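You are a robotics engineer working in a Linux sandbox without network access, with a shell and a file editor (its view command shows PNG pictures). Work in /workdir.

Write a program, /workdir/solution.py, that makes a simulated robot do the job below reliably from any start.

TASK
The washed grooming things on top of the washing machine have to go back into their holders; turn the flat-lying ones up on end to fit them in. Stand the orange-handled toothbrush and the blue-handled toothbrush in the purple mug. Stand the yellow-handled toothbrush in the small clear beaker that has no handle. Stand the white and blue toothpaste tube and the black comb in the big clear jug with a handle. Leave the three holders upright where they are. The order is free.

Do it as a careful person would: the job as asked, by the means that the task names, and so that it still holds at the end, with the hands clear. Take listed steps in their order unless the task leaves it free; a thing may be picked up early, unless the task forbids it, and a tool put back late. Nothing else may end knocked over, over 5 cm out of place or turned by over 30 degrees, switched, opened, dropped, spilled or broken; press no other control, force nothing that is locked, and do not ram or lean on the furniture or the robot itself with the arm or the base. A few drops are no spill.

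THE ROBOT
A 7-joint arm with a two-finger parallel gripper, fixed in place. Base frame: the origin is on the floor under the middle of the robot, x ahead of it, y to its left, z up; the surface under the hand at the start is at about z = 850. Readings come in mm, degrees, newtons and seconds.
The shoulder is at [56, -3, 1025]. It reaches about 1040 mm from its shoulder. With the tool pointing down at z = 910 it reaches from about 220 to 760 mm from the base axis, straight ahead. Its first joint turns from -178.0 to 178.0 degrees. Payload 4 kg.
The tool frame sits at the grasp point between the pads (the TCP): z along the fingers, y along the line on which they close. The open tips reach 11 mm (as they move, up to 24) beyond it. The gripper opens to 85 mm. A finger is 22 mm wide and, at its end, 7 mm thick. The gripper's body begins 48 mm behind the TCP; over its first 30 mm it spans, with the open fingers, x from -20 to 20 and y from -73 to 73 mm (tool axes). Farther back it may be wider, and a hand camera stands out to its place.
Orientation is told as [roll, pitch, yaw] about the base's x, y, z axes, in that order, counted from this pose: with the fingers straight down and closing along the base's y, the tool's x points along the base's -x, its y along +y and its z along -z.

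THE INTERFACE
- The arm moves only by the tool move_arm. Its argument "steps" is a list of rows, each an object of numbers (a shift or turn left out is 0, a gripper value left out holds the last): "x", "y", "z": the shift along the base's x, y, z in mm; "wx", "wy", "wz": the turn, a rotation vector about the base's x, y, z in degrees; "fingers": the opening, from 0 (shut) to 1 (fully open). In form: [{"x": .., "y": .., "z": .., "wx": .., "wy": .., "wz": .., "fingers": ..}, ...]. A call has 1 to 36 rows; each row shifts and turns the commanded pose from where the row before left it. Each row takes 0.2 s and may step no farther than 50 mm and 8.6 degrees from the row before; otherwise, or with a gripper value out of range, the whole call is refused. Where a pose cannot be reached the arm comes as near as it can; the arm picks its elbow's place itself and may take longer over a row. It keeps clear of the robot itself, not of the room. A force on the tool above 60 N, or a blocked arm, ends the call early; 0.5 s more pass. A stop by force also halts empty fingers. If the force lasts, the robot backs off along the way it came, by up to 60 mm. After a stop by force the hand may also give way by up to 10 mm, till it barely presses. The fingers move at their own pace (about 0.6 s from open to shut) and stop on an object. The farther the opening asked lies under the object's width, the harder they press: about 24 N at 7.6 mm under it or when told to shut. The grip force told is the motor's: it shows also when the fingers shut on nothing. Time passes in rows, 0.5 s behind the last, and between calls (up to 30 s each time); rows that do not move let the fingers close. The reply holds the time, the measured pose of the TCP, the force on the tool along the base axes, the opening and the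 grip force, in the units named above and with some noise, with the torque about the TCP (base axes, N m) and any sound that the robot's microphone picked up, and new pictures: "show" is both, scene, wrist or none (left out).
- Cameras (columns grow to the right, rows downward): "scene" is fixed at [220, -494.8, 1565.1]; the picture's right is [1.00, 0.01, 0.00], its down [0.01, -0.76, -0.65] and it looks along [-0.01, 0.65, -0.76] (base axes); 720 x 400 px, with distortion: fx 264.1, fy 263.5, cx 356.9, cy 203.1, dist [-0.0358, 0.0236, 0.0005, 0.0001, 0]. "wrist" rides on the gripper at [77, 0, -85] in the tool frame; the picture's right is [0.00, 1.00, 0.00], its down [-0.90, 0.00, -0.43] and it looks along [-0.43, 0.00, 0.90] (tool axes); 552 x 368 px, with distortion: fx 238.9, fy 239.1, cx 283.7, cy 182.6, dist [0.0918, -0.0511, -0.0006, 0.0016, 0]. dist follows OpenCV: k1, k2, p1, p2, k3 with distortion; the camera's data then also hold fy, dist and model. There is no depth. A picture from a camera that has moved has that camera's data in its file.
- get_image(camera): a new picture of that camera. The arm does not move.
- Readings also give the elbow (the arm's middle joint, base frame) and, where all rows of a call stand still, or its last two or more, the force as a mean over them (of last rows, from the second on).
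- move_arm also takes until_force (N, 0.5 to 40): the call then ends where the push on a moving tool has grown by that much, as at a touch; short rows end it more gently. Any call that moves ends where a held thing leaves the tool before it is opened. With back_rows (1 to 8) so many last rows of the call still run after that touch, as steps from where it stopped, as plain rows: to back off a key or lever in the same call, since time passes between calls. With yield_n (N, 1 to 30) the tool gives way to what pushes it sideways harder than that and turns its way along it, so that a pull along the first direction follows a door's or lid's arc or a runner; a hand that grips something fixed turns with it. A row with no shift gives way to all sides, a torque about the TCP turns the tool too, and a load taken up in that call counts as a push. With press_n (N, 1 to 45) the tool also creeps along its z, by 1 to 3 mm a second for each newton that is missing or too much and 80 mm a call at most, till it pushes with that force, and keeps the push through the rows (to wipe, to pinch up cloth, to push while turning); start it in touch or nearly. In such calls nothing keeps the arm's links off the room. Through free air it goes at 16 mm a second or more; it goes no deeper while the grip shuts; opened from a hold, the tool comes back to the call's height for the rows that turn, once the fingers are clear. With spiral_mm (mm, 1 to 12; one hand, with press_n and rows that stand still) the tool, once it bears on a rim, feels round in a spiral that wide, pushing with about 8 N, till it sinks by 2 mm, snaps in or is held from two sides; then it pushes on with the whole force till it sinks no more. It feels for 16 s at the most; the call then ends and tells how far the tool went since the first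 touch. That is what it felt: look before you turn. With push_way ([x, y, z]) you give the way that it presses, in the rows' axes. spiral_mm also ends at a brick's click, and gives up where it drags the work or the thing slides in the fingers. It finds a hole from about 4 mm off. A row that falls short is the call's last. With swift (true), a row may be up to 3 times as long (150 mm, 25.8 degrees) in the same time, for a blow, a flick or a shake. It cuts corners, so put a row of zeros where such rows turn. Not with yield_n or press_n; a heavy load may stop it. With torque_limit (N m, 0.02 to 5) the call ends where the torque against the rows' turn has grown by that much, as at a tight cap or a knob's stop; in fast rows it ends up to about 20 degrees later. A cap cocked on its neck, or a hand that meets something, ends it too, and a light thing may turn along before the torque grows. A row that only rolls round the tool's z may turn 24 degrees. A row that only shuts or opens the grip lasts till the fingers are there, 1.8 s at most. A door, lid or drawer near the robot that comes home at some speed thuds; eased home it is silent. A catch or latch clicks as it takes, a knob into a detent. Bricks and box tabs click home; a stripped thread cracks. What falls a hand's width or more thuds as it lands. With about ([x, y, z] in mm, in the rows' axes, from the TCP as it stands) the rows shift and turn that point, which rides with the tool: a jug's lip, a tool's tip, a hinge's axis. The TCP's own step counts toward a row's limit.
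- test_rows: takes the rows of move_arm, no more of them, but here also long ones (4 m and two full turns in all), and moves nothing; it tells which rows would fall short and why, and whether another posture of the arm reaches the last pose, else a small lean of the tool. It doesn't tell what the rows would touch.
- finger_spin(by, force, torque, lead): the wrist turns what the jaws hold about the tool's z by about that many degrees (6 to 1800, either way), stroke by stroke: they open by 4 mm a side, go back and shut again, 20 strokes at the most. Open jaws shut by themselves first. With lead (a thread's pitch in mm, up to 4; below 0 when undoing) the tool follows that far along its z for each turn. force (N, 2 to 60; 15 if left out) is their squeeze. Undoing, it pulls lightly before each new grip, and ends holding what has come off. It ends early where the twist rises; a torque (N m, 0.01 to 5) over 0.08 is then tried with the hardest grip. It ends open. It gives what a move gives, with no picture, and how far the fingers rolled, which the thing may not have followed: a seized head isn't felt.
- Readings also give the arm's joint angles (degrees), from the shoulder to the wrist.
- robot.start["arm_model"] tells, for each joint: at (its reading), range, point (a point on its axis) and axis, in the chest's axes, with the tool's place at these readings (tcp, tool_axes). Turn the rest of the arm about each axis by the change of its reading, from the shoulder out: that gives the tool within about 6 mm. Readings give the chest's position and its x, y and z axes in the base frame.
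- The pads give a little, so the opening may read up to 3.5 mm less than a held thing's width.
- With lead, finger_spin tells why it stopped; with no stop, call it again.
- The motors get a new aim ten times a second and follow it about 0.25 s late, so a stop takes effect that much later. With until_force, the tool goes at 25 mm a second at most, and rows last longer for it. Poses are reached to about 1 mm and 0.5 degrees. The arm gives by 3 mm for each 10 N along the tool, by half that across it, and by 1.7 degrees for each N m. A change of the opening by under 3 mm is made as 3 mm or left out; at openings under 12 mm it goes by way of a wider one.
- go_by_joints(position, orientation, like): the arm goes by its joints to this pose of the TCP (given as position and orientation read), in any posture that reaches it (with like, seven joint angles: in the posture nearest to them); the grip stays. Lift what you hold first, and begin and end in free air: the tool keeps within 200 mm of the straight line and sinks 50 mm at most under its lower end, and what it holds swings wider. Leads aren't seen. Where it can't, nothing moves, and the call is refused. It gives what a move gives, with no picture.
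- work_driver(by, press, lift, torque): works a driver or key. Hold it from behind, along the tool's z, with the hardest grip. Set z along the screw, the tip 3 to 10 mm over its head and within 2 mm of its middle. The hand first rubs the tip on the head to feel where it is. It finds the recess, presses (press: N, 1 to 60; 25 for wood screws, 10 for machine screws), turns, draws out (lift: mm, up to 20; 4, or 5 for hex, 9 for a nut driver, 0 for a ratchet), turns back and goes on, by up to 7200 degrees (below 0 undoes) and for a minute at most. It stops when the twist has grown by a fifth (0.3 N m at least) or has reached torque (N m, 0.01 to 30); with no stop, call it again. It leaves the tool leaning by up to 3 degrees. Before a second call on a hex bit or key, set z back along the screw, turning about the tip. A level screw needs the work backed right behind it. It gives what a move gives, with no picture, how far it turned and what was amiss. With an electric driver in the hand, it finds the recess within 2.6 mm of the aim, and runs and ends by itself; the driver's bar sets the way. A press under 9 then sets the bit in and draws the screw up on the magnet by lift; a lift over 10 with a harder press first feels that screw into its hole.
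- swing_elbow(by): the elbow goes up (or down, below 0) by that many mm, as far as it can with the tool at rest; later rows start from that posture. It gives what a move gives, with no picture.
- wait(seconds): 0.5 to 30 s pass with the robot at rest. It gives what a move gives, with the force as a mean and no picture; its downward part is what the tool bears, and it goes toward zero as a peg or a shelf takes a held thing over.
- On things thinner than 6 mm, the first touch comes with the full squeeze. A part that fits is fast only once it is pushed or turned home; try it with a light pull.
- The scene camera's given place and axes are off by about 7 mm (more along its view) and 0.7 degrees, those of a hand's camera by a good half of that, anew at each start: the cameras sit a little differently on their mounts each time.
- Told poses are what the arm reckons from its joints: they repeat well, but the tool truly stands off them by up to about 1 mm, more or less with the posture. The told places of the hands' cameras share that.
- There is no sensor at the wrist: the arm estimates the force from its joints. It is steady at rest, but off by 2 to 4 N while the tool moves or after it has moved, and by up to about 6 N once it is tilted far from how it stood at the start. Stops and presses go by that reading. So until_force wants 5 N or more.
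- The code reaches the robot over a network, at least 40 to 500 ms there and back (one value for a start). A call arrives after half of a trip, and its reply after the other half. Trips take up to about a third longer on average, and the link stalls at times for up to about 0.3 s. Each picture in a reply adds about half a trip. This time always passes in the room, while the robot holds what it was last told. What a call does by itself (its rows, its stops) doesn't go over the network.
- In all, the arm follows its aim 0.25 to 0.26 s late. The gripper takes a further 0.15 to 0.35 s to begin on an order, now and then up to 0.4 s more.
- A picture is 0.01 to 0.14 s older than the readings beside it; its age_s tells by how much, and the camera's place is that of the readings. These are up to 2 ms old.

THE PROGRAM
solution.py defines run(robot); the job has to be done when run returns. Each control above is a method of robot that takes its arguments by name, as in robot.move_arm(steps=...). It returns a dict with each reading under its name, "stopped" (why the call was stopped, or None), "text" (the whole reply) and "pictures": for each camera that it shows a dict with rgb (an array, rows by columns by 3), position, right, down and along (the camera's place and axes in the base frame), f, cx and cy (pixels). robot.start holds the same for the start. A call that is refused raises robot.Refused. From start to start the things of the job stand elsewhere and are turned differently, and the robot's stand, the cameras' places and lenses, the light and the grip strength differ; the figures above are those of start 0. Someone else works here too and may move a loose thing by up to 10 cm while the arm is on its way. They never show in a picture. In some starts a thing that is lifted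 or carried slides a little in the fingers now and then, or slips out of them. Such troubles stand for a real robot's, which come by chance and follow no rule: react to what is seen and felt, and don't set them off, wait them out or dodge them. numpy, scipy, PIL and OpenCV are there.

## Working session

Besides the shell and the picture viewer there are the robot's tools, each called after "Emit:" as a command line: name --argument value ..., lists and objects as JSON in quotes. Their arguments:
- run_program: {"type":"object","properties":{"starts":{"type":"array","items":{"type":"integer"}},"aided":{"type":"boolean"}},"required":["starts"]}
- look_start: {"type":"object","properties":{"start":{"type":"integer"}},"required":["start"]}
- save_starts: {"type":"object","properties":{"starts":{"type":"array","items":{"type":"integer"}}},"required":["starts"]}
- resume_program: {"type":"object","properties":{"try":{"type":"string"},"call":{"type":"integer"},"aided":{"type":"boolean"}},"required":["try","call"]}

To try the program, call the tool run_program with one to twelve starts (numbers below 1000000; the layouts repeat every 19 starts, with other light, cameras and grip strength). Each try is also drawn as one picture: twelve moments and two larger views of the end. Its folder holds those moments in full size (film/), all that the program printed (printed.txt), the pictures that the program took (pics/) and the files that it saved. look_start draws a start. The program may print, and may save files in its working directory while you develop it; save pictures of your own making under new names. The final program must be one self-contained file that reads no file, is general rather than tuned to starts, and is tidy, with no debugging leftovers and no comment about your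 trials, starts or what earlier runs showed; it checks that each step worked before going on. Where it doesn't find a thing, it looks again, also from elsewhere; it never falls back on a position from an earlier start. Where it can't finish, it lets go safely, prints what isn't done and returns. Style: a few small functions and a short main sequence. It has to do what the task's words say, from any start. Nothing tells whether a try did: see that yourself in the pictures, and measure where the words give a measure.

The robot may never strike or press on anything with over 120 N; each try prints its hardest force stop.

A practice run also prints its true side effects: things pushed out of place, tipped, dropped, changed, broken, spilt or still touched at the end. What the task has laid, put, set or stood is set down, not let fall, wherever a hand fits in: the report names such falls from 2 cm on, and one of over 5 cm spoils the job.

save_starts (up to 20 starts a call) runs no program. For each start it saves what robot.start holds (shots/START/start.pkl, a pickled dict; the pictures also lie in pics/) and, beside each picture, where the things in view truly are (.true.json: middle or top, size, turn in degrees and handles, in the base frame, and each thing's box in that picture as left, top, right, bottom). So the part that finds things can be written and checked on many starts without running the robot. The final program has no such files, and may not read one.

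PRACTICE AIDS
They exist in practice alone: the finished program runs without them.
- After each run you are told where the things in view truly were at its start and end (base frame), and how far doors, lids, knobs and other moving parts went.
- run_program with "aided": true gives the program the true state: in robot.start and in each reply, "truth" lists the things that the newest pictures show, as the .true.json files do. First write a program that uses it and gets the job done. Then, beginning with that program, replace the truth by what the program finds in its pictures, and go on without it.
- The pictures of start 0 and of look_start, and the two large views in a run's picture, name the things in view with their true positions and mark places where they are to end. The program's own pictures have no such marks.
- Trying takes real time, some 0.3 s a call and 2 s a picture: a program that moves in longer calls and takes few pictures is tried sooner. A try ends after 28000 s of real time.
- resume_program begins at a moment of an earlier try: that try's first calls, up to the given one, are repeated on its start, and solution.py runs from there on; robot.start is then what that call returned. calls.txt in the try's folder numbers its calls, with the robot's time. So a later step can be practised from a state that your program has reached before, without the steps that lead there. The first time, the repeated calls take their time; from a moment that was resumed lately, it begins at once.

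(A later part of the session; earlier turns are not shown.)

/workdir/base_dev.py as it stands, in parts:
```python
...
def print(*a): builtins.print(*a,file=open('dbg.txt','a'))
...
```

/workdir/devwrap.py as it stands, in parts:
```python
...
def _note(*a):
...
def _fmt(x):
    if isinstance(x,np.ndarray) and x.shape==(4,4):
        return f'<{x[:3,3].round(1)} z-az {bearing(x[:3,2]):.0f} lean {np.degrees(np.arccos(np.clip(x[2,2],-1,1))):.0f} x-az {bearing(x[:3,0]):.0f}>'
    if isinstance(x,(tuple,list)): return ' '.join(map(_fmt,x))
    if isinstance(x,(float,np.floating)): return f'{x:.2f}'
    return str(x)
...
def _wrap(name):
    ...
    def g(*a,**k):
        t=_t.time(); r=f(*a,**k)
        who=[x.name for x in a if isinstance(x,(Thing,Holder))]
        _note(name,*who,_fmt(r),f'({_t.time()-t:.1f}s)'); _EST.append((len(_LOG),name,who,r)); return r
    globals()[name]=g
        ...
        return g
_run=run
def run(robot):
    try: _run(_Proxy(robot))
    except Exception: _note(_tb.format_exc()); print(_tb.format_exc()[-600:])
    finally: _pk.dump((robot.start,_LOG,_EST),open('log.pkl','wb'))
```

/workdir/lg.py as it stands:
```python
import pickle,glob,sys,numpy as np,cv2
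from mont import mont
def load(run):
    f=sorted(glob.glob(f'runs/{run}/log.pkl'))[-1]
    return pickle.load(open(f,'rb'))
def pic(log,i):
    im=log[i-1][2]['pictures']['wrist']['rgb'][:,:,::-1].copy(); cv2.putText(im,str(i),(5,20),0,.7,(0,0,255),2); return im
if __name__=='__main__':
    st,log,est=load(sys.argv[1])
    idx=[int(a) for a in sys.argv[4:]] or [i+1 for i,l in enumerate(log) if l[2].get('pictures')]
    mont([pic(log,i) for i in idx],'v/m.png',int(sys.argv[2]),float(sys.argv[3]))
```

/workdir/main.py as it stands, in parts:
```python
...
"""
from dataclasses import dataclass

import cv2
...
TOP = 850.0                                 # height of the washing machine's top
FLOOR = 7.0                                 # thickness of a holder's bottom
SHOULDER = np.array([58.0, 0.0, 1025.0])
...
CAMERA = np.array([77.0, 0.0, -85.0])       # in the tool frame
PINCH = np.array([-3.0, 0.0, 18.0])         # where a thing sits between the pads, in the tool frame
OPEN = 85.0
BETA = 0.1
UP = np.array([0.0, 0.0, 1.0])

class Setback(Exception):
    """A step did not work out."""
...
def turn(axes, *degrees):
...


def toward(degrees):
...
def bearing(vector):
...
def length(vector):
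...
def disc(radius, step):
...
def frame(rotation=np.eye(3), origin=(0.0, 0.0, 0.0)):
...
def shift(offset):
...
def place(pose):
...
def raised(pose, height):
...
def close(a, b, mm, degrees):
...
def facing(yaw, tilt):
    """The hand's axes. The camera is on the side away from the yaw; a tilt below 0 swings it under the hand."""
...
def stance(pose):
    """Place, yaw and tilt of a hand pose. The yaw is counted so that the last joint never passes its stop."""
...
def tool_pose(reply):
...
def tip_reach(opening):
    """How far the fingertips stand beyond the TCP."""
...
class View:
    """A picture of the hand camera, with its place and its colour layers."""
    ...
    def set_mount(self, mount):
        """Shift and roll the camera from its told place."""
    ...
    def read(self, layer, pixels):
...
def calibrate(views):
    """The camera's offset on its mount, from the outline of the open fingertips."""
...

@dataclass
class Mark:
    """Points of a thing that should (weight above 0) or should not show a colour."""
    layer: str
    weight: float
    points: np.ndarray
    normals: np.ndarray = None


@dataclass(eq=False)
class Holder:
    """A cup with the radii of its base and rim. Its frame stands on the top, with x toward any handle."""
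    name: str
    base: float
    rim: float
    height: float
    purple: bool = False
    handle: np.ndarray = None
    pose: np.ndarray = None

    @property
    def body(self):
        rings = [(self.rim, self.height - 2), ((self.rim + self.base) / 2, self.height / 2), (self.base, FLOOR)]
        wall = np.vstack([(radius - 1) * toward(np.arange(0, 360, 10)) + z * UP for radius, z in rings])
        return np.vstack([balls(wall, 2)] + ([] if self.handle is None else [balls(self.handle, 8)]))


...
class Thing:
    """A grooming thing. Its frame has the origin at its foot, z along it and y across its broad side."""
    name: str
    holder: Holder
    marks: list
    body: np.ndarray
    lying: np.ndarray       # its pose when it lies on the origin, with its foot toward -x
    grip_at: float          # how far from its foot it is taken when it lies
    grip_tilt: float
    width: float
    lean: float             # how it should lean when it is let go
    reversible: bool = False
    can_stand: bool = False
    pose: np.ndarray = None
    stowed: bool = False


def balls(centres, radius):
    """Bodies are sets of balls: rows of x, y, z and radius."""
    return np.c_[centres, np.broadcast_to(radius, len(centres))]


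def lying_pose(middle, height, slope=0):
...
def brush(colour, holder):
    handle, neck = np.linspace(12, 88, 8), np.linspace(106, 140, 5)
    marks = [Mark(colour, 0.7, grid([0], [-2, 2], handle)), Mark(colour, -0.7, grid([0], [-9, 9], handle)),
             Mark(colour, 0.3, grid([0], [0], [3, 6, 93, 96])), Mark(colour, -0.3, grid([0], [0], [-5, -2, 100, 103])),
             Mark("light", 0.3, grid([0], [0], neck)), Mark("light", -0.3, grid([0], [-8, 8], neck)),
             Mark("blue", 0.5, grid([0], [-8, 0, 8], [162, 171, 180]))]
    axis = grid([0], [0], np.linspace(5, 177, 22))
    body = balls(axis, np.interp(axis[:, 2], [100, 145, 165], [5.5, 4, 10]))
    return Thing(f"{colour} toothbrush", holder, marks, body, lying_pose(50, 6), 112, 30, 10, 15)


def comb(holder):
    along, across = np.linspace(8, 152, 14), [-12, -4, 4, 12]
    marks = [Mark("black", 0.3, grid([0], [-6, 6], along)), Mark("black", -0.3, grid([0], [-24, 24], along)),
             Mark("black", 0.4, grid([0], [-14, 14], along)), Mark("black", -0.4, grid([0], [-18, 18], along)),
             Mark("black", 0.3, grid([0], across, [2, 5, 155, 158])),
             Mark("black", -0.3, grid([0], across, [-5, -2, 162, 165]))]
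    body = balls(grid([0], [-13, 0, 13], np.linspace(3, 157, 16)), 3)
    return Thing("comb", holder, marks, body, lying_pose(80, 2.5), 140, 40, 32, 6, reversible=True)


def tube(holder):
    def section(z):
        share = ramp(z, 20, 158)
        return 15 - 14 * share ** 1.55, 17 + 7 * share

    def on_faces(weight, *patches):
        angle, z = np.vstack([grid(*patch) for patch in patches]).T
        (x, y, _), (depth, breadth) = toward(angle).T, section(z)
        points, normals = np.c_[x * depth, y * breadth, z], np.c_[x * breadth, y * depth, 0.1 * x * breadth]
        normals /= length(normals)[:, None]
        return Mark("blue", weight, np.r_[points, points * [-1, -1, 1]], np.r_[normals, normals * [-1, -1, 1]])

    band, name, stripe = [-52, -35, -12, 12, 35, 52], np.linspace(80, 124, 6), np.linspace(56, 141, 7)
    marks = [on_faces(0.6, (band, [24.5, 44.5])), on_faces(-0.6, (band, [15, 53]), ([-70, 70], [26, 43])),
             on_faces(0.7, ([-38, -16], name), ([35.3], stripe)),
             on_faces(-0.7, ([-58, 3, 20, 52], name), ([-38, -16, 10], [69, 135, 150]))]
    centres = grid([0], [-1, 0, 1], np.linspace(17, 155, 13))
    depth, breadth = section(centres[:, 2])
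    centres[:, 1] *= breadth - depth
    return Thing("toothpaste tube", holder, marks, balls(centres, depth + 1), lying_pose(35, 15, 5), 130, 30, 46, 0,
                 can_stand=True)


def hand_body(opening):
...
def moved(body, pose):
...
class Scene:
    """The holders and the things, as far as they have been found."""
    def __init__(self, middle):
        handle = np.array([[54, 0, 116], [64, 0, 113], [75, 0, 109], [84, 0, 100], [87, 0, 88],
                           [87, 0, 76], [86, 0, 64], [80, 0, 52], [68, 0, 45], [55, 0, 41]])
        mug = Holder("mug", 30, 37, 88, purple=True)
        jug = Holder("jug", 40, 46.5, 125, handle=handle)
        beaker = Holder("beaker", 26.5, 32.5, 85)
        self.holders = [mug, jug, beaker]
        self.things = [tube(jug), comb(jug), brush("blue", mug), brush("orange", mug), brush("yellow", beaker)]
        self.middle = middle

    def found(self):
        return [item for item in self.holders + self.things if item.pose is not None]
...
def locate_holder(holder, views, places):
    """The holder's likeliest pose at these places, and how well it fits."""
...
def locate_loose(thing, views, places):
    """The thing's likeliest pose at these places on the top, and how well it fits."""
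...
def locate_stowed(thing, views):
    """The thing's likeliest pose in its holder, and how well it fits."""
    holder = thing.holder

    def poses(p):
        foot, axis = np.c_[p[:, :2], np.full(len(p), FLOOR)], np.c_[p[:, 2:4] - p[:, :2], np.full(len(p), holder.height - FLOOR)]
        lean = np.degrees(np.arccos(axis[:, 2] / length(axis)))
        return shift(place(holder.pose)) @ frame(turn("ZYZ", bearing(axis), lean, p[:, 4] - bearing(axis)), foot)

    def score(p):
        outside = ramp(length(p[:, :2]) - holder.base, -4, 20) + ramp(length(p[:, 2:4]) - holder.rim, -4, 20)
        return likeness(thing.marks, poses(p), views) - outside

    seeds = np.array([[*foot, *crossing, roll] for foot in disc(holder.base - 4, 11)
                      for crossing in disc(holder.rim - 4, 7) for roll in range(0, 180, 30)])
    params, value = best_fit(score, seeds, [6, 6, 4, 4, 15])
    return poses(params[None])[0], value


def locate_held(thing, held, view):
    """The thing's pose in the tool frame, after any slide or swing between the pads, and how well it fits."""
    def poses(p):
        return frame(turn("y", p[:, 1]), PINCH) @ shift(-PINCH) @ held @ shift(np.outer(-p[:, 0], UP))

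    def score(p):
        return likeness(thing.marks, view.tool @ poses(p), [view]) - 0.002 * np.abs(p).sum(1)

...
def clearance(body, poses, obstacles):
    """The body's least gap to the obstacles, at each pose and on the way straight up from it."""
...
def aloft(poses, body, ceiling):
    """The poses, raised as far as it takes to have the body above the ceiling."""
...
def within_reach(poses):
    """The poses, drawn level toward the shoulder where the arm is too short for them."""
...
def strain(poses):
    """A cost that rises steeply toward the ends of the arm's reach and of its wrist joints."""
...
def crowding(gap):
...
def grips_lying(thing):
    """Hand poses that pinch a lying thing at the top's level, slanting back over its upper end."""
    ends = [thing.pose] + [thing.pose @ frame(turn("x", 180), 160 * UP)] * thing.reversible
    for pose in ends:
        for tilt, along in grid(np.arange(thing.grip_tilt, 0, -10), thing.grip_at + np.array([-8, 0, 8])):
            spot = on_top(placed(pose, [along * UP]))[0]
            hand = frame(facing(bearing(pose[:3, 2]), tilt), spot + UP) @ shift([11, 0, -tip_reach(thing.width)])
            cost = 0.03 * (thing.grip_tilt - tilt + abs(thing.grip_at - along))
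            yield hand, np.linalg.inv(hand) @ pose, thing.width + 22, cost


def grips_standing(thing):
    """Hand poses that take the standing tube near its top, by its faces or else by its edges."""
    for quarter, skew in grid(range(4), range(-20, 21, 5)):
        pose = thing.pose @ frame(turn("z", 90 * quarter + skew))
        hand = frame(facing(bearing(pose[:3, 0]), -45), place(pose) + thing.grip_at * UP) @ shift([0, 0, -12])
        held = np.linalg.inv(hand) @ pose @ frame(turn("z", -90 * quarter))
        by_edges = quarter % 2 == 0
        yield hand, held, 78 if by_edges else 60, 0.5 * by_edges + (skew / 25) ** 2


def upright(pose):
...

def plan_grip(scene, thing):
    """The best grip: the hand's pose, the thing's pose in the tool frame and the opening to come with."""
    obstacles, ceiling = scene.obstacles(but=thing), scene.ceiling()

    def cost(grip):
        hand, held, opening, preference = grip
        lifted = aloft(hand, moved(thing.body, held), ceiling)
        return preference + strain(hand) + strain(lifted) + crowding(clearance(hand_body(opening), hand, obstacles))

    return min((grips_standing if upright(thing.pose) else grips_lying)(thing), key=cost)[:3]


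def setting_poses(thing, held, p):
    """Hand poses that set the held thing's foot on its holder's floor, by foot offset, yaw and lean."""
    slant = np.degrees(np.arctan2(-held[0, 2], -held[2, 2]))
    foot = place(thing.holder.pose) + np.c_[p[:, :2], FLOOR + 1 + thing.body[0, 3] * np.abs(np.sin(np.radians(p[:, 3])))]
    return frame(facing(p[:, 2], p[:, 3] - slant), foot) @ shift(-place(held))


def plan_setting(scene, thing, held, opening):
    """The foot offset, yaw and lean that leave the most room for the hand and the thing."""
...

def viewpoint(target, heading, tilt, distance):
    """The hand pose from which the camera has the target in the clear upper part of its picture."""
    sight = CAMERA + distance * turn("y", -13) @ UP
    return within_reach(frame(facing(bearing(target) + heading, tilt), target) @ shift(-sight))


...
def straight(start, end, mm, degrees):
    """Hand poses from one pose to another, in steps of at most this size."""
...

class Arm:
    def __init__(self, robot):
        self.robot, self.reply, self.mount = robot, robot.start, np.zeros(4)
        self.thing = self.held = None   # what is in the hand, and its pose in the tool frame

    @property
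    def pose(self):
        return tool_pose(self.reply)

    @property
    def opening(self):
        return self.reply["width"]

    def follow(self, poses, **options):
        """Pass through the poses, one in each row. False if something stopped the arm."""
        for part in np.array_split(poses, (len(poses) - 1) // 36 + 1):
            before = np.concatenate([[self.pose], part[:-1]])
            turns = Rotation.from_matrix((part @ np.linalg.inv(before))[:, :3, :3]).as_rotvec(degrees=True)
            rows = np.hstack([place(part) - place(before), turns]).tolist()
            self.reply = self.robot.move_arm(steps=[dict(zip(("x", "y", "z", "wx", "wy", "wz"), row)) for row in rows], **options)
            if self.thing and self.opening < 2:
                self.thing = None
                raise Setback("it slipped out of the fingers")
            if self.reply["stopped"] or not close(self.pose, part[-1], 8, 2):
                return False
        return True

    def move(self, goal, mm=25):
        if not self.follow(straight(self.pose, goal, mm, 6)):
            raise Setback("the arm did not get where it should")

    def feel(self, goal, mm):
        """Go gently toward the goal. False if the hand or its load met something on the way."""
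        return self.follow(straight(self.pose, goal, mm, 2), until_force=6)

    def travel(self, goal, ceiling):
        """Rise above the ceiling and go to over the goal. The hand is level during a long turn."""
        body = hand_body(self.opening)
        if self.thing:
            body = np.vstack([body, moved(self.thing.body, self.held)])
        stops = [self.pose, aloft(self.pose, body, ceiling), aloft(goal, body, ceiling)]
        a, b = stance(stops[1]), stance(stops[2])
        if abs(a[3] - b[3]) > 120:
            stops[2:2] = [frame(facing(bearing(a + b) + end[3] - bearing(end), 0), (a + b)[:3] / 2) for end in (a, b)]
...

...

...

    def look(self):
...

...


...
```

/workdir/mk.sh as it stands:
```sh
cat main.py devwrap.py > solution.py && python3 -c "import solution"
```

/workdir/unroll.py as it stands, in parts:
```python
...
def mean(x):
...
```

View /workdir/start0/pics/000_scene.png

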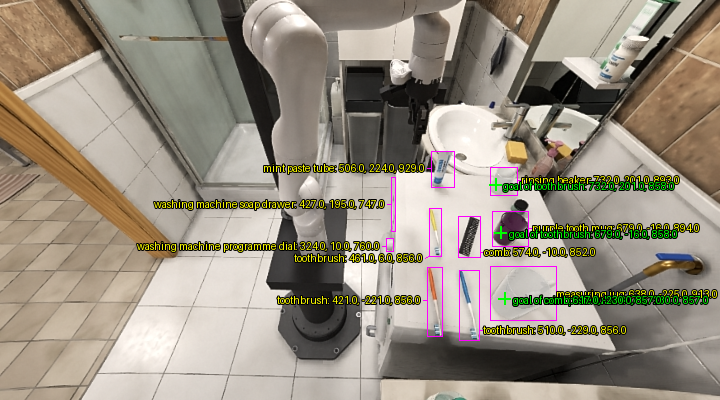

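```bash
cd /workdir && ls runs/006_start0 runs/006_start0/film; cat mont.py; cat lay.py | head -50
```

```text
runs/006_start0:
calls.txt
dbg.txt
film
film.png
log.pkl
pics
printed.txt
solution.py

runs/006_start0/film:
00_0s.png
01_18s.png
02_43s.png
03_67s.png
04_106s.png
05_128s.png
06_156s.png
07_184s.png
08_216s.png
09_255s.png
10_301s.png
11_344s.png
import sys,cv2,numpy as np
def mont(files,out,w=3,scale=1):
    ims=[]
    for f in files:
        im=cv2.imread(f) if isinstance(f,str) else f
        im=cv2.resize(im,None,fx=scale,fy=scale,interpolation=cv2.INTER_CUBIC if scale>=1 else cv2.INTER_AREA)
        if isinstance(f,str): cv2.putText(im,f.split('/')[-1][:-4],(5,15),0,0.5,(0,0,255),1)
        ims.append(im)
    H=max(i.shape[0] for i in ims);W=max(i.shape[1] for i in ims)
    ims=[cv2.copyMakeBorder(i,0,H-i.shape[0],0,W-i.shape[1],cv2.BORDER_CONSTANT) for i in ims]
    while len(ims)%w: ims.append(np.zeros_like(ims[0]))
    cv2.imwrite(out,np.vstack([np.hstack(ims[j:j+w]) for j in range(0,len(ims),w)]))
if __name__=='__main__':
    mont(sys.argv[4:],sys.argv[1],int(sys.argv[2]),float(sys.argv[3]))
import json,pickle,numpy as np,cv2
def layout(s):
    th={};br=[]
    for c in ('scene','wrist'):
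        for t in json.load(open(f'shots/{s}/pics/000_{c}.true.json'))['things']:
            if t['name']=='toothbrush':
                if t['centre'] not in [b['centre'] for b in br]: br.append(t)
            else: th[t['name']]=t
    return th,br
if __name__=='__main__':
    W=np.full((4*330,5*330,3),255,np.uint8)
    for s in range(19):
        th,br=layout(s)
        a=0 if s==0 else np.radians(-45)
        R=np.array([[np.cos(a),-np.sin(a)],[np.sin(a),np.cos(a)]])
        o=np.array([421,-221])-R@np.array(br[0]['centre'][:2])
        f=lambda p:(R@np.array(p[:2])+o)
        ox,oy=(s%5)*330,(s//5)*330
        px=lambda q:(int(ox+140-q[1]*0.36),int(oy+320-q[0]*0.36))
        cv2.circle(W,px(o),8,(0,0,0),-1); cv2.putText(W,str(s),(ox+5,oy+20),0,.6,(0,0,255),2)
        cv2.rectangle(W,(ox,oy),(ox+330,oy+330),(200,200,200))
        for b,c in zip(br,[(0,128,255),(255,0,0),(0,220,220)]):
            q=f(b['centre']); cv2.line(W,px(q+[0,92]),px(q-[0,92]),c,4)
        out=[]
        for n,r,c in (('purple tooth mug',38,(128,0,128)),('rinsing beaker',33,(150,150,150)),('measuring jug',48,(0,150,0)),('mint paste tube',20,(255,128,0))):
            q=f(th[n]['centre']); cv2.circle(W,px(q),int(r*.36),c,2); y=np.radians(th[n]['yaw'])+a
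            cv2.line(W,px(q),px(q+1.5*r*np.array([np.cos(y),np.sin(y)])),c,1)
            out.append((q.round().tolist(),int(np.hypot(*th[n]['centre'][:2]))))
        q=f(th['comb']['centre']);y=np.radians(th['comb']['yaw'])+a;d=80*np.array([np.cos(y),np.sin(y)])
        cv2.line(W,px(q-d),px(q+d),(0,0,0),10)
        cv2.circle(W,px(np.array([720,50])),8,(0,80,0),-1); cv2.circle(W,px(np.array([380,-470])),11,(100,200,0),-1)
        print(s,'base',o.round(),out)
    cv2.imwrite('v/lay.png',W)
```

View /workdir/v/lay.png

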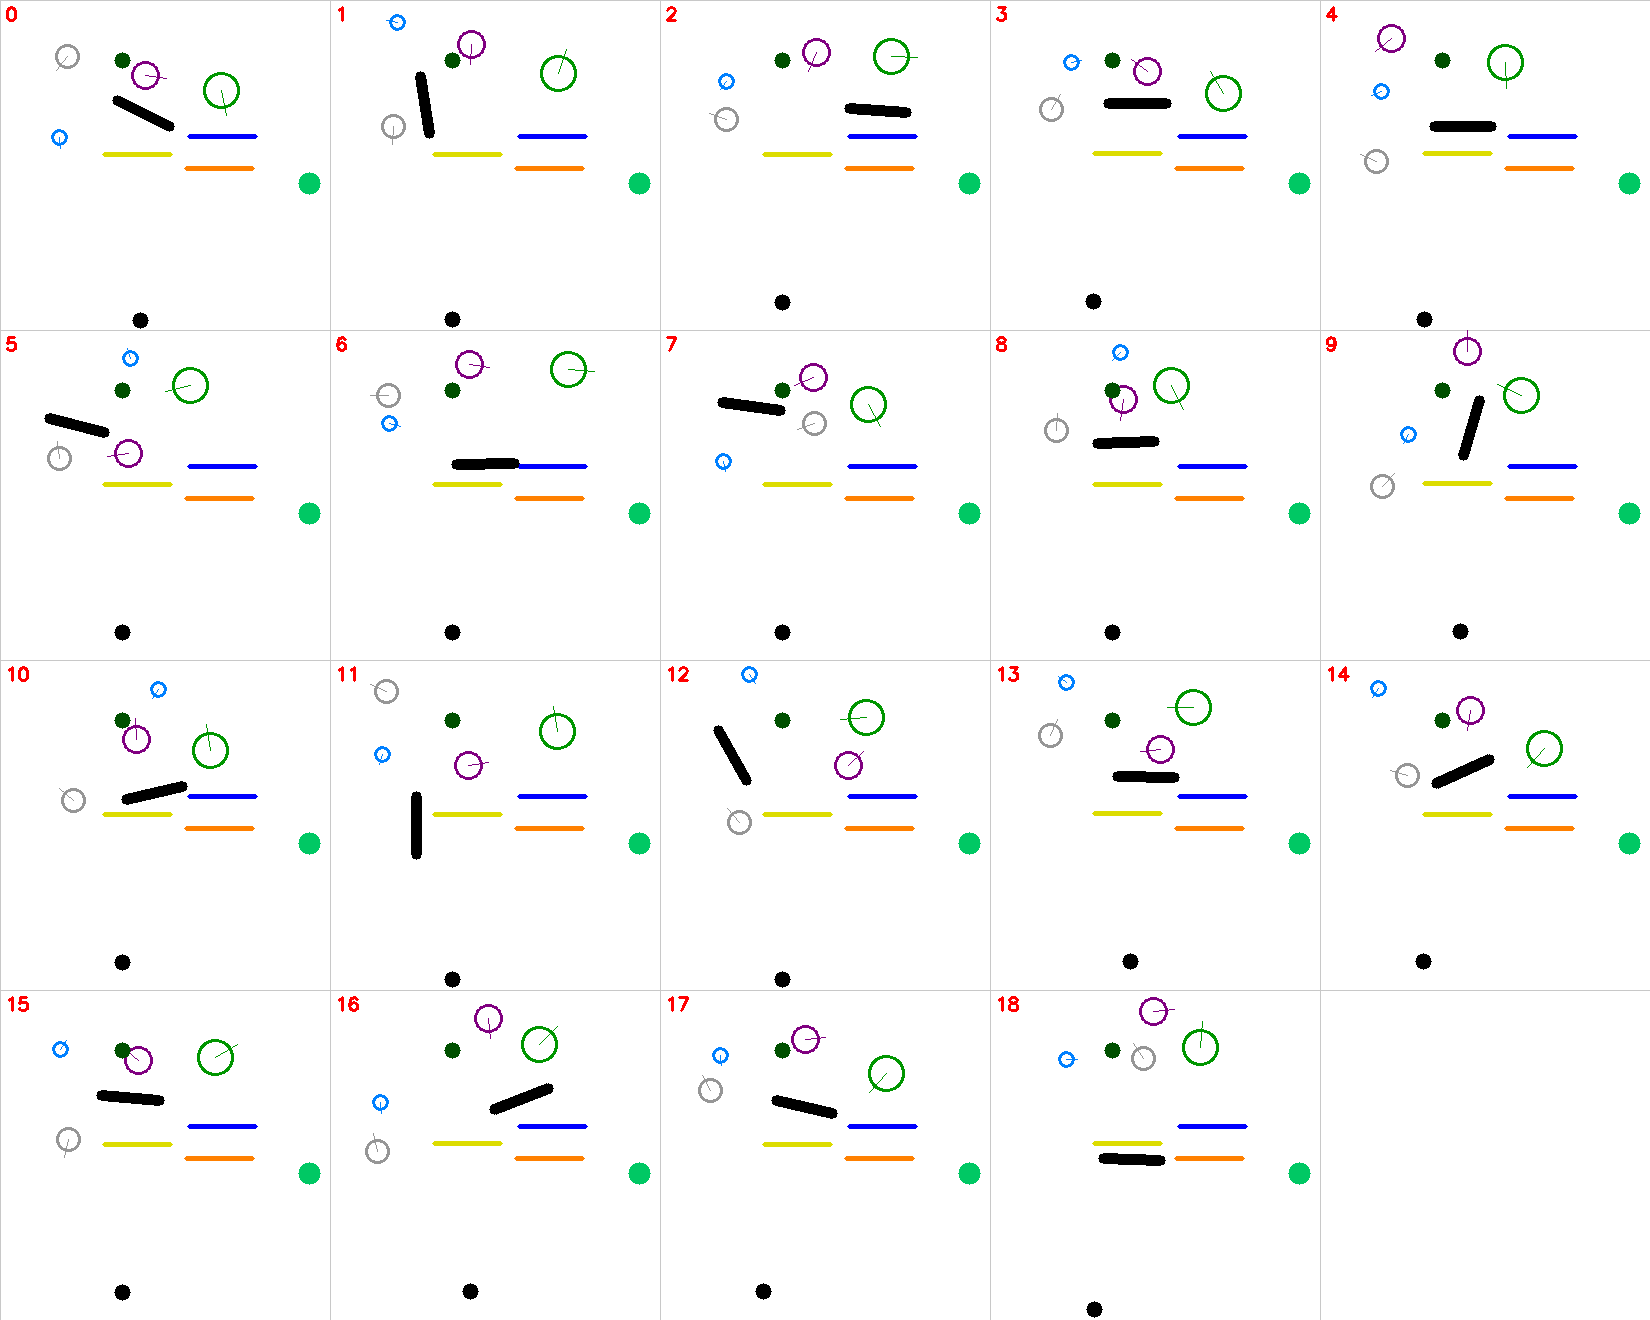

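```bash
cd /workdir && python3 lg.py 006_start0 4 0.7 10 12 14 16 18 20 43 45 48 56 58 80 82 88 90 93
```

```text
(no output)
```

View /workdir/v/m.png

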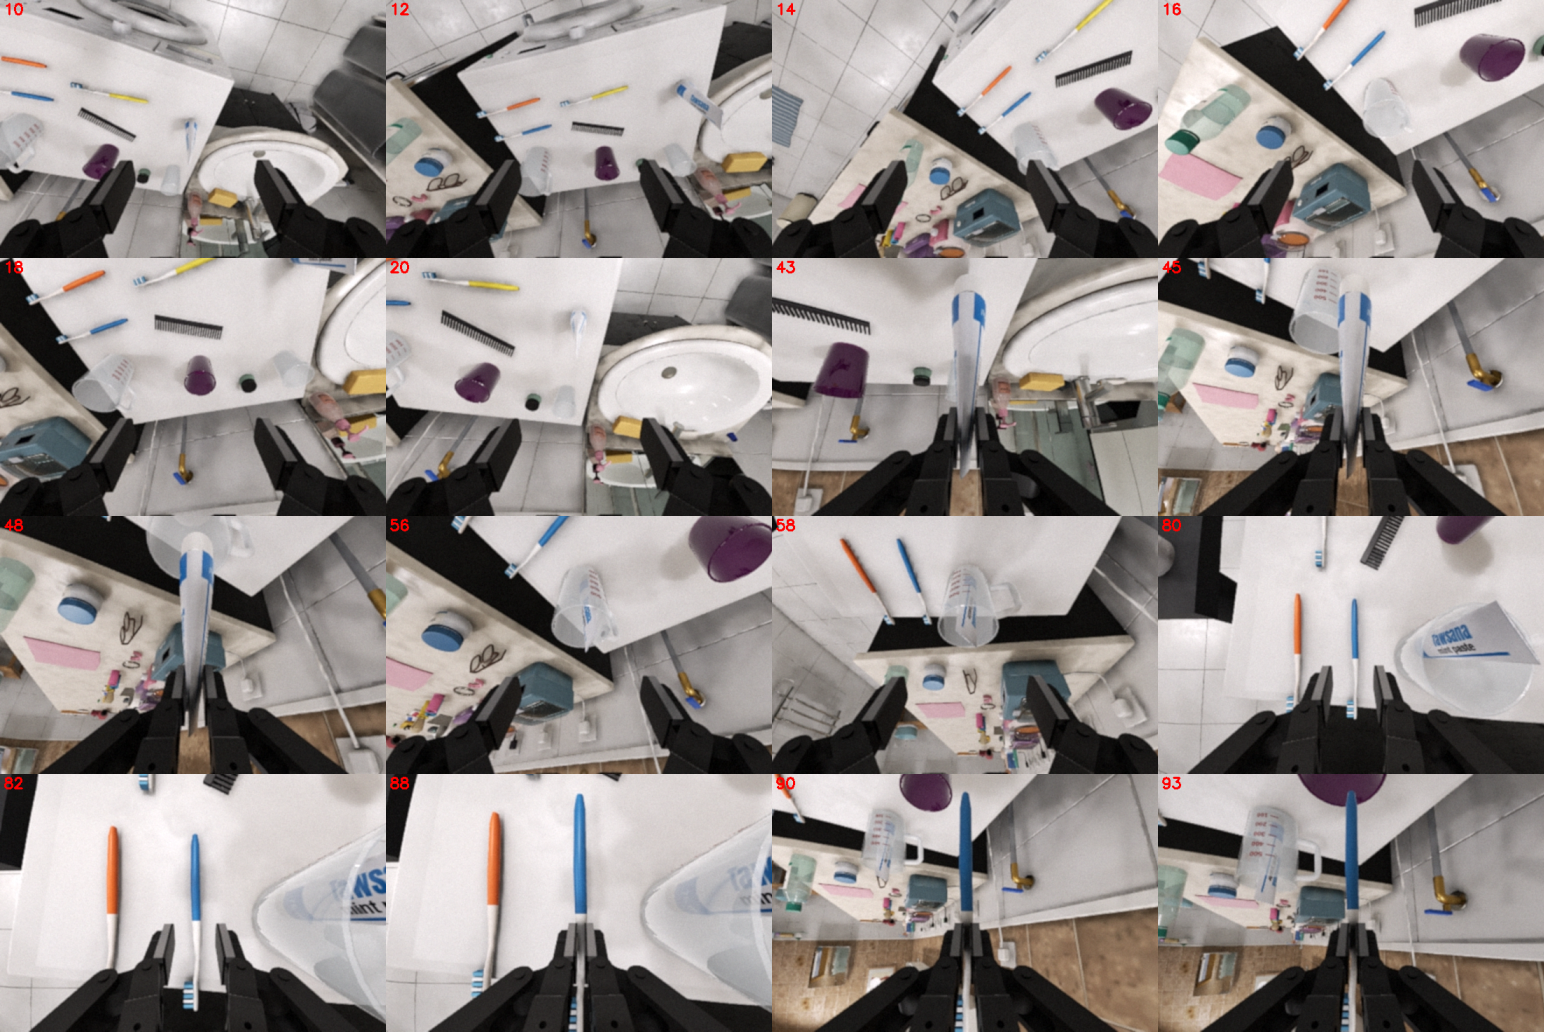

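```bash
cd /workdir && cp main.py main_v1.py && python3 - <<'EOF'
s=open('main.py').read()
def rep(a,b,n=1):
    global s
    assert s.count(a)>=1,a
    s=s.replace(a,b)
rep('FLOOR = 7.0 ','FLOOR = 4.0 ')
rep('BETA = 0.1\n','')
rep('+ BETA)','+ 0.05)')
rep('from dataclasses import dataclass\n','from contextlib import suppress\nfrom dataclasses import dataclass\n')
rep('''    height: float
    purple: bool = False
    handle: np.ndarray = None
    pose: np.ndarray = None
''','''    height: float
    least_fit: float        # the fit from which it counts as seen
    purple: bool = False
    handle: np.ndarray = None
    pose: np.ndarray = None
    views: list = None      # the last close pictures of it
''')
rep('''    lying: np.ndarray       # its pose when it lies on the origin, with its foot toward -x
''','''    lying: np.ndarray       # its pose when it lies on the origin, with its foot toward -x
    least_fit: float        # the fit from which it counts as seen; half of it will do in a holder or in the hand
''')
rep('''    stowed: bool = False

''','''    stowed: bool = False
    tries: int = 0

''')
rep('''    return Thing(f"{colour} toothbrush", holder, marks, body, lying_pose(50, 6), 112, 30, 10, 15)''',
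'''    return Thing(f"{colour} toothbrush", holder, marks, body, lying_pose(50, 6),
                 least_fit=0.5, grip_at=126, grip_tilt=30, width=10, lean=15)''')
rep('''    return Thing("comb", holder, marks, body, lying_pose(80, 2.5), 140, 40, 32, 6, reversible=True)''',
'''    return Thing("comb", holder, marks, body, lying_pose(80, 2.5),
                 least_fit=0.42, grip_at=136, grip_tilt=40, width=32, lean=6, reversible=True)''')
rep('''lying_pose(35, 15, 5), 130, 30, 46, 0,
                 can_stand=True)''','''lying_pose(35, 15, 5),
                 least_fit=0.24, grip_at=130, grip_tilt=30, width=46, lean=0, can_stand=True)''')
rep('Holder("mug", 30, 37, 88, purple=True)','Holder("mug", 30, 37, 88, least_fit=0.7, purple=True)')
rep('Holder("jug", 40, 46.5, 125, handle=handle)','Holder("jug", 40, 46.5, 125, least_fit=0.25, handle=handle)')
rep('Holder("beaker", 26.5, 32.5, 85)','Holder("beaker", 26.5, 32.5, 85, least_fit=0.25)')
rep('''        self.middle = middle

''','''        self.middle, self.surveys = middle, 0

''')
rep('- 0.002 * np.abs(p).sum(1)','- 0.003 * np.abs(p).sum(1)')
rep('''    return poses(params[None])[0], value


# ---------------------------------------------------------------- planning''','''    return poses(params[None])[0], value


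def locate(item, views, places):
    return (locate_holder if isinstance(item, Holder) else locate_loose)(item, views, places)


# ---------------------------------------------------------------- planning''')
rep('thing.grip_at + np.array([-8, 0, 8])','thing.grip_at + np.array([0, 7])')
rep('''def plan_grip(scene, thing):
    """The best grip: the hand's pose, the thing's pose in the tool frame and the opening to come with."""''',
'''def plan_grip(scene, thing, now):
    """The best grip from the hand's pose now: its pose, the thing's pose in the tool frame and the opening to come with."""''')
rep('''        return preference + strain(hand)''','''        preference -= 0.3 * close(hand, now, 200, 6)
        return preference + strain(hand)''')
rep('''def viewpoint(target, heading, tilt, distance):
    """The hand pose from which the camera has the target in the clear upper part of its picture."""
    sight = CAMERA + distance * turn("y", -13) @ UP
    return within_reach(frame(facing(bearing(target) + heading, tilt), target) @ shift(-sight))
''','''def viewpoint(pose, heading):
    """The hand pose from which the camera sees a place on the top closely, clear of the fingers and their load."""
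    sight, target = CAMERA + [-70, -60, 300], place(pose) + 70 * UP
    return within_reach(frame(facing(bearing(target) + heading, -25), target) @ shift(-sight))
''')
i=s.index('class Arm:')
s=s[:i]+'''class Arm:
    def __init__(self, robot):
        self.robot, self.reply, self.mount = robot, robot.start, np.zeros(4)
        self.thing = None                   # what is in the hand
        self.grip = self.held = None        # how it was taken, and its pose in the tool frame as last seen

    @property
    def pose(self):
        return tool_pose(self.reply)

    @property
    def opening(self):
        return self.reply["width"]

    def call(self, control, **arguments):
        try:
            self.reply = getattr(self.robot, control)(**arguments)
        except self.robot.Refused as refusal:
            raise Setback(f"a move was refused: {refusal}") from refusal

    def follow(self, poses, **options):
        """Pass through the poses, one in each row. False if something stopped the arm."""
        for part in np.array_split(poses, (len(poses) - 1) // 36 + 1):
            before = np.concatenate([[self.pose], part[:-1]])
            turns = Rotation.from_matrix((part @ np.linalg.inv(before))[:, :3, :3]).as_rotvec(degrees=True)
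            rows = np.hstack([place(part) - place(before), turns]).tolist()
            self.call("move_arm", steps=[dict(zip(("x", "y", "z", "wx", "wy", "wz"), row)) for row in rows], **options)
            if self.reply["stopped"] or not close(self.pose, part[-1], 8, 2):
                self.notice_loss()
                return False
        return True

    def notice_loss(self):
        if self.thing and self.opening < 2:
            self.thing = None
            raise Setback("it slipped out of the fingers")

    def move(self, goal, mm=25):
        if not self.follow(straight(self.pose, goal, mm, 6)):
            raise Setback("the arm did not get where it should")

    def feel(self, goal, mm):
        """Go gently toward the goal. False if the hand or its load met something on the way."""
        return self.follow(straight(self.pose, goal, mm, 2), until_force=6)

    def travel(self, goal, ceiling):
        """Rise above the ceiling and go to over the goal. The hand is level during a long turn."""
        body = hand_body(self.opening)
        if self.thing:
            body = np.vstack([body, moved(self.thing.body, self.held)])
        stops = [self.pose, aloft(self.pose, body, ceiling), aloft(goal, body, ceiling)]
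        a, b = stance(stops[1]), stance(stops[2])
        if abs(a[3] - b[3]) > 120:
            stops[2:2] = [frame(facing(bearing(a + b) + end[3] - bearing(end), 0), (a + b)[:3] / 2) for end in (a, b)]
        legs = [straight(start, end, 28, 6.5) for start, end in zip(stops, stops[1:])]
        if not self.follow(within_reach(np.concatenate([legs[0], aloft(np.concatenate(legs[1:]), body, ceiling)]))):
            raise Setback("the arm did not get where it should")

    def straighten(self, azimuth):
        """Take up a plain posture, with the elbow up and the hand high above the top."""
        self.call("go_by_joints", position=(430 * toward(azimuth) + (TOP + 350) * UP).tolist(),
                  orientation=[0, 0, azimuth - 40], like=[azimuth, 10, 0, 70, 0, 100, 140])

    def open(self, opening):
        self.call("move_arm", steps=[{"fingers": min(opening / OPEN, 1.0)}])

    def look(self):
        self.call("move_arm", steps=[{"z": 0.0}], show="wrist")
        return View(self.reply, self.mount)

    def look_from(self, poses, ceiling):
        views = []
        for pose in poses:
            self.travel(pose, ceiling)
            views.append(self.look())
        return views


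# ---------------------------------------------------------------- looking

def sweep(arm, scene, stations=((35, 370), (5, 350), (-25, 370), (-20, 540), (5, 540), (28, 540))):
    """Pictures from high above the top, at these bearings from its middle and distances from the base.

    The places and the hand's yaw change from one survey to the next.
    """
    aside, heading = [(0, -20), (-7, -45), (7, -70)][scene.surveys % 3]
    azimuths, radii = (np.array(stations) + [bearing(scene.middle) + aside, 0]).T
    poses = frame(facing(azimuths + heading, -12), radii[:, None] * toward(azimuths) + (TOP + 340) * UP)
    return arm.look_from(poses, scene.ceiling())


def around(pose, radius, step=4):
    return place(pose)[:2] + disc(radius, step)


def middle_of(item, pose):
    """The pose, shifted to the part by which the item is found."""
    return pose if isinstance(item, Holder) or upright(pose) else pose @ np.linalg.inv(item.lying)


def get_bearings(arm, scene):
    """Calibrate the hand camera, and find the middle of the things that are easy to see."""
    views = sweep(arm, scene, [(-20, 420), (0, 480), (20, 420)])
    arm.mount = calibrate(views)
    for view in views:
        view.set_mount(arm.mount)
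    finds = [locate_loose(thing, views, around(shift(scene.middle), 550)) for thing in scene.things if not thing.can_stand]
    spots = [place(pose) for pose, fit in finds if fit > 0.5]
    if spots:
        scene.middle = 640 * toward(np.mean([f(bearing(np.array(spots))) for f in (min, max)]))


def inspect(arm, scene, item, spot):
    """Whether two close pictures from different sides show the holder or the loose thing at about this spot."""
    views = arm.look_from([viewpoint(spot, -20), viewpoint(spot, -90)], scene.ceiling())
    pose, fit = locate(item, views, around(spot, 30))
    item.pose = pose if fit > item.least_fit else None
    if isinstance(item, Holder):
        item.views = views
    return item.pose is not None


def search(arm, scene, item, views):
    """Try the likeliest places in the views, with a close look unless a thing shows plainly, until the item is found."""
    places, item.pose = around(shift(scene.middle), 430, 5), None
    ruled_out = [holder.pose for holder in scene.holders if holder.pose is not None]
    for _ in range(3):
        for spot in ruled_out:
            places = places[length(places - place(spot)[:2]) > 45]
        guess, fit = locate(item, views, places)
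        if isinstance(item, Thing) and fit > 0.5:
            item.pose = guess
        if item.pose is not None or inspect(arm, scene, item, middle_of(item, guess)):
            return True
        ruled_out.append(middle_of(item, guess))
    return False


def seen_in_holder(thing):
    """Whether the last close pictures of its holder show the thing standing in it."""
    pose, fit = (None, 0) if thing.holder.pose is None else locate_stowed(thing, thing.holder.views)
    thing.stowed = fit > thing.least_fit / 2
    thing.pose = pose if thing.stowed else None
    return thing.stowed


def survey(arm, scene):
    """Find the holders, and each thing in its holder or on the top."""
    views = sweep(arm, scene)
    scene.surveys += 1
    for holder in scene.holders:
        search(arm, scene, holder, views)
    for thing in scene.things:
        if not (thing.stowed and seen_in_holder(thing)) and not search(arm, scene, thing, views):
            seen_in_holder(thing)


def revisit(arm, scene, holder):
    """Look closely at a holder, searching for it if it has gone, and at what has been put in it."""
    if not inspect(arm, scene, holder, holder.pose) and not search(arm, scene, holder, sweep(arm, scene)):
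        raise Setback(f"the {holder.name} is not to be seen")
    for thing in scene.things:
        if thing.holder is holder and thing.stowed:
            seen_in_holder(thing)


def follow_up(thing, view):
    """Find a loose thing again near its last place."""
    pose, fit = locate_loose(thing, [view], around(middle_of(thing, thing.pose), 120))
    if fit < thing.least_fit:
        raise Setback("it is no longer where it was")
    thing.pose = pose


def check_load(arm, view):
    """See how the thing sits in the hand now."""
    held, fit = locate_held(arm.thing, arm.grip.held, view)
    if fit < arm.thing.least_fit / 2:
        arm.notice_loss()
        raise Setback("it sits badly in the fingers")
    arm.held = held


# ---------------------------------------------------------------- the job

def come_over(arm, scene, thing):
    """Bring the open hand just over the thing, checking on the way that it is still there. Gives the grip."""
    for _ in range(4):
        grip = plan_grip(scene, thing, arm.pose)
        arm.travel(grip.hand, scene.ceiling())
        arm.open(grip.opening)
        for height in [50] if upright(thing.pose) else [130, 50]:
            arm.move(raised(grip.hand, height))
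            follow_up(thing, arm.look())
            before, grip = grip, plan_grip(scene, thing, arm.pose)
            if not close(before.hand, grip.hand, 12, 12):
                break
        else:
            return grip
    raise Setback("it does not stay in one place")


def pick(arm, scene, thing):
    """Take the thing and lift it a little. For a lying one, the fingertips first feel for the top."""
    grip = come_over(arm, scene, thing)
    arm.move(raised(grip.hand, 45))
    if not arm.feel(raised(grip.hand, 0 if upright(thing.pose) else 14), 4):
        raise Setback("the fingers met something")
    if not upright(thing.pose):
        if arm.feel(raised(grip.hand, -10), 2) or abs(place(arm.pose)[2] - place(grip.hand)[2]) > 6:
            raise Setback("the fingers did not come down on the top")
        arm.move(raised(arm.pose, 0.8 + tip_reach(thing.width) - tip_reach(arm.opening)))
    arm.open(0)
    if not 3 < arm.opening < thing.width + 6:
        let_go(arm)
        raise Setback("the fingers missed it")
    arm.thing, arm.grip, arm.held, thing.pose = thing, grip, grip.held, None
    arm.move(raised(arm.pose, 40), 10)
    check_load(arm, arm.look())


def let_go(arm):
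    arm.thing = None
    arm.open(arm.opening + SPREAD)
    arm.move(arm.pose @ shift(-35 * UP), 12)


def line_up(arm, scene, thing):
    """Bring the load just over its holder, checking on the way that neither has shifted. Gives the pose to set it in."""
    holder = thing.holder
    for _ in range(4):
        views = arm.look_from([viewpoint(holder.pose, -55)], scene.ceiling())
        check_load(arm, views[0])
        pose, fit = locate_holder(holder, views, around(holder.pose, 20))
        if fit < holder.least_fit or length(place(pose) - place(holder.pose)) > 8:
            revisit(arm, scene, holder)
        choice = plan_setting(scene, thing, arm.held, arm.opening + SPREAD)[None]
        planned = setting_poses(thing, arm.held, choice)[0]
        arm.travel(planned, scene.ceiling())
        arm.move(raised(planned, holder.height + 15))
        check_load(arm, arm.look())
        goal = setting_poses(thing, arm.held, choice)[0]
        if close(planned, goal, 15, 8):
            return goal
    raise Setback("it keeps shifting in the fingers")


def stand(arm, scene, thing):
    """Lower the held thing on to its holder's floor and let it go there."""
    for _ in range(3):
        goal = line_up(arm, scene, thing)
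        arm.move(raised(goal, thing.holder.height + 8))
        arm.feel(goal, 5)
        if place(arm.pose)[2] - place(goal)[2] < 15:
            thing.pose, thing.stowed = arm.pose @ arm.held, True
            let_go(arm)
            return
        revisit(arm, scene, thing.holder)
    raise Setback("it does not go in")


def make_ready(arm, scene):
    """Set anything held back down where it was taken, and bring the open hand clear."""
    if arm.thing:
        arm.travel(arm.grip.hand, scene.ceiling())
        arm.feel(arm.grip.hand, 4)
        let_go(arm)
    arm.travel(arm.pose, scene.ceiling() + 60)
    arm.open(OPEN)
    arm.straighten(float(bearing(scene.middle)))


def put_away(arm, scene, thing):
    pick(arm, scene, thing)
    stand(arm, scene, thing)
    make_ready(arm, scene)
    revisit(arm, scene, thing.holder)
    if not thing.stowed:
        raise Setback(f"it is not to be seen in the {thing.holder.name}")


def work(arm, scene):
    """See how things stand and put away what is left. True if there was nothing more to try."""
    make_ready(arm, scene)
    if not scene.found():
        get_bearings(arm, scene)
    survey(arm, scene)
    left = [thing for thing in scene.things if not thing.stowed and thing.tries < 6]
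    for thing in sorted(left, key=lambda thing: thing.tries // 3):
        thing.tries += 1
        if thing.pose is not None and thing.holder.pose is not None and not thing.stowed:
            print(f"Putting the {thing.name} in the {thing.holder.name}.")
            put_away(arm, scene, thing)
    return not left


def run(robot):
    arm = Arm(robot)
    scene = Scene(640 * toward(bearing(place(arm.pose))))
    for _ in range(14):
        try:
            if work(arm, scene):
                break
        except Setback as setback:
            print(f"Setback: {setback}.")
    with suppress(Setback):
        make_ready(arm, scene)
    for thing in scene.things:
        if not thing.stowed:
            print(f"Not done: the {thing.name} is not standing in the {thing.holder.name}.")
'''
rep('OPEN = 85.0\n','OPEN = 85.0\nSPREAD = 16.0                               # how far the fingers part to let go\n')
rep('''def balls(centres, radius):''','''@dataclass
class Grip:
    hand: np.ndarray
    held: np.ndarray        # the thing's pose in the tool frame
    opening: float          # the opening to come with
    cost: float


def balls(centres, radius):''')
rep('yield hand, np.linalg.inv(hand) @ pose, thing.width + 22, cost','yield Grip(hand, np.linalg.inv(hand) @ pose, thing.width + 22, cost)')
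rep('yield hand, held, 78 if by_edges else 60, 0.5 * by_edges + (skew / 25) ** 2','yield Grip(hand, held, 78 if by_edges else 60, 0.5 * by_edges + (skew / 25) ** 2)')
a=s.index('def plan_grip'); b=s.index('def setting_poses')
s=s[:a]+'''def plan_grip(scene, thing, now):
    """The grip with the most room and the least strain. One like the hand's pose now is favoured."""
    obstacles, ceiling = scene.obstacles(but=thing), scene.ceiling()

    def cost(grip):
        lifted = aloft(grip.hand, moved(thing.body, grip.held), ceiling)
        gap = clearance(hand_body(grip.opening), grip.hand, obstacles)
        return grip.cost + strain(grip.hand) + strain(lifted) + crowding(gap) - 0.3 * close(grip.hand, now, 200, 6)

    return min((grips_standing if upright(thing.pose) else grips_lying)(thing), key=cost)


'''+s[b:]
open('main.py','w').write(s)

d=open('devwrap.py').read()
d=d.replace("    if isinstance(x,(tuple,list))","    if isinstance(x,Grip): return f'hand {stance(x.hand)} held {place(x.held)} open {x.opening}'\n    if isinstance(x,(tuple,list))")
d=d.replace("_EST.append((len(_LOG),name,who,r))","_EST.append((len(_LOG),name,who,(r.hand,r.held,r.opening) if isinstance(r,Grip) else r))")
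d=d.replace("_run=run\n","_run=run\n_print=print\ndef print(*a):\n    _note('PRINT',*a)\n    if not str(a[0]).startswith('Putting'): _print(f'[{len(_LOG)}]',*a)\n")
open('devwrap.py','w').write(d)
EOF
sh mk.sh
cat > t1.py <<'EOF'
from main import *
import lg,time
np.set_printoptions(suppress=True,precision=1)
st,log,est=lg.load('006_start0')
m=[e[3] for e in est if e[1]=='calibrate'][0]
V=lambda *i:[View(log[k-1][2],m) for k in i]
sc=Scene(640*toward(0.))
sv=V(10,12,14,16,18,20)
for th in sc.things:
    t=time.time(); p,s=locate_loose(th,sv,around(shift(sc.middle),430,5)); print(th.name,place(p),place(middle_of(th,p)),round(s,2),time.time()-t)
tb=sc.things[0]
for ids in ([80],[82],[80,82],[56,58],[18]):
    p,s=locate_loose(tb,V(*ids),around(shift([510,-190,850]),60)); print('false tube',ids,place(p),upright(p),round(s,2))
cb=sc.things[1]
for ids in ([62],[66],[56,58],[16]):
    p,s=locate_loose(cb,V(*ids),around(shift([550,-350,850]),120)); print('false comb',ids,place(p),round(s,2))
EOF
python3 t1.py
```

```text
toothpaste tube [506.8 218.5 850. ] [506.8 218.5 850. ] 0.28 10.455715417861938
comb [535.2 -84.8 852.5] [572.5 -14.  850. ] 0.56 3.0392022132873535
blue toothbrush [ 512.5 -140.6  856. ] [ 512.5 -190.6  850. ] 0.83 1.6766092777252197
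orange toothbrush [ 423.  -131.4  856. ] [ 423.  -181.4  850. ] 0.82 1.776179552078247
yellow toothbrush [463.7  96.7 856. ] [463.9  46.7 850. ] 0.72 1.6882953643798828
false tube [80] [ 524.6 -231.5  850. ] True 0.27
false tube [82] [ 503. -222.  850.] True 0.43
false tube [80, 82] [ 502.8 -222.3  850. ] True 0.34
false tube [56, 58] [ 512.7 -112.3  868.1] False 0.26
false tube [18] [ 498.  -147.2  850. ] True 0.25
false comb [62] [ 566.6 -399.2  852.5] 0.31
false comb [66] [ 526.  -394.3  852.5] 0.25
false comb [56, 58] [ 537.4 -408.3  852.5] 0.23
false comb [16] [ 514.4 -324.3  852.5] 0.29
```

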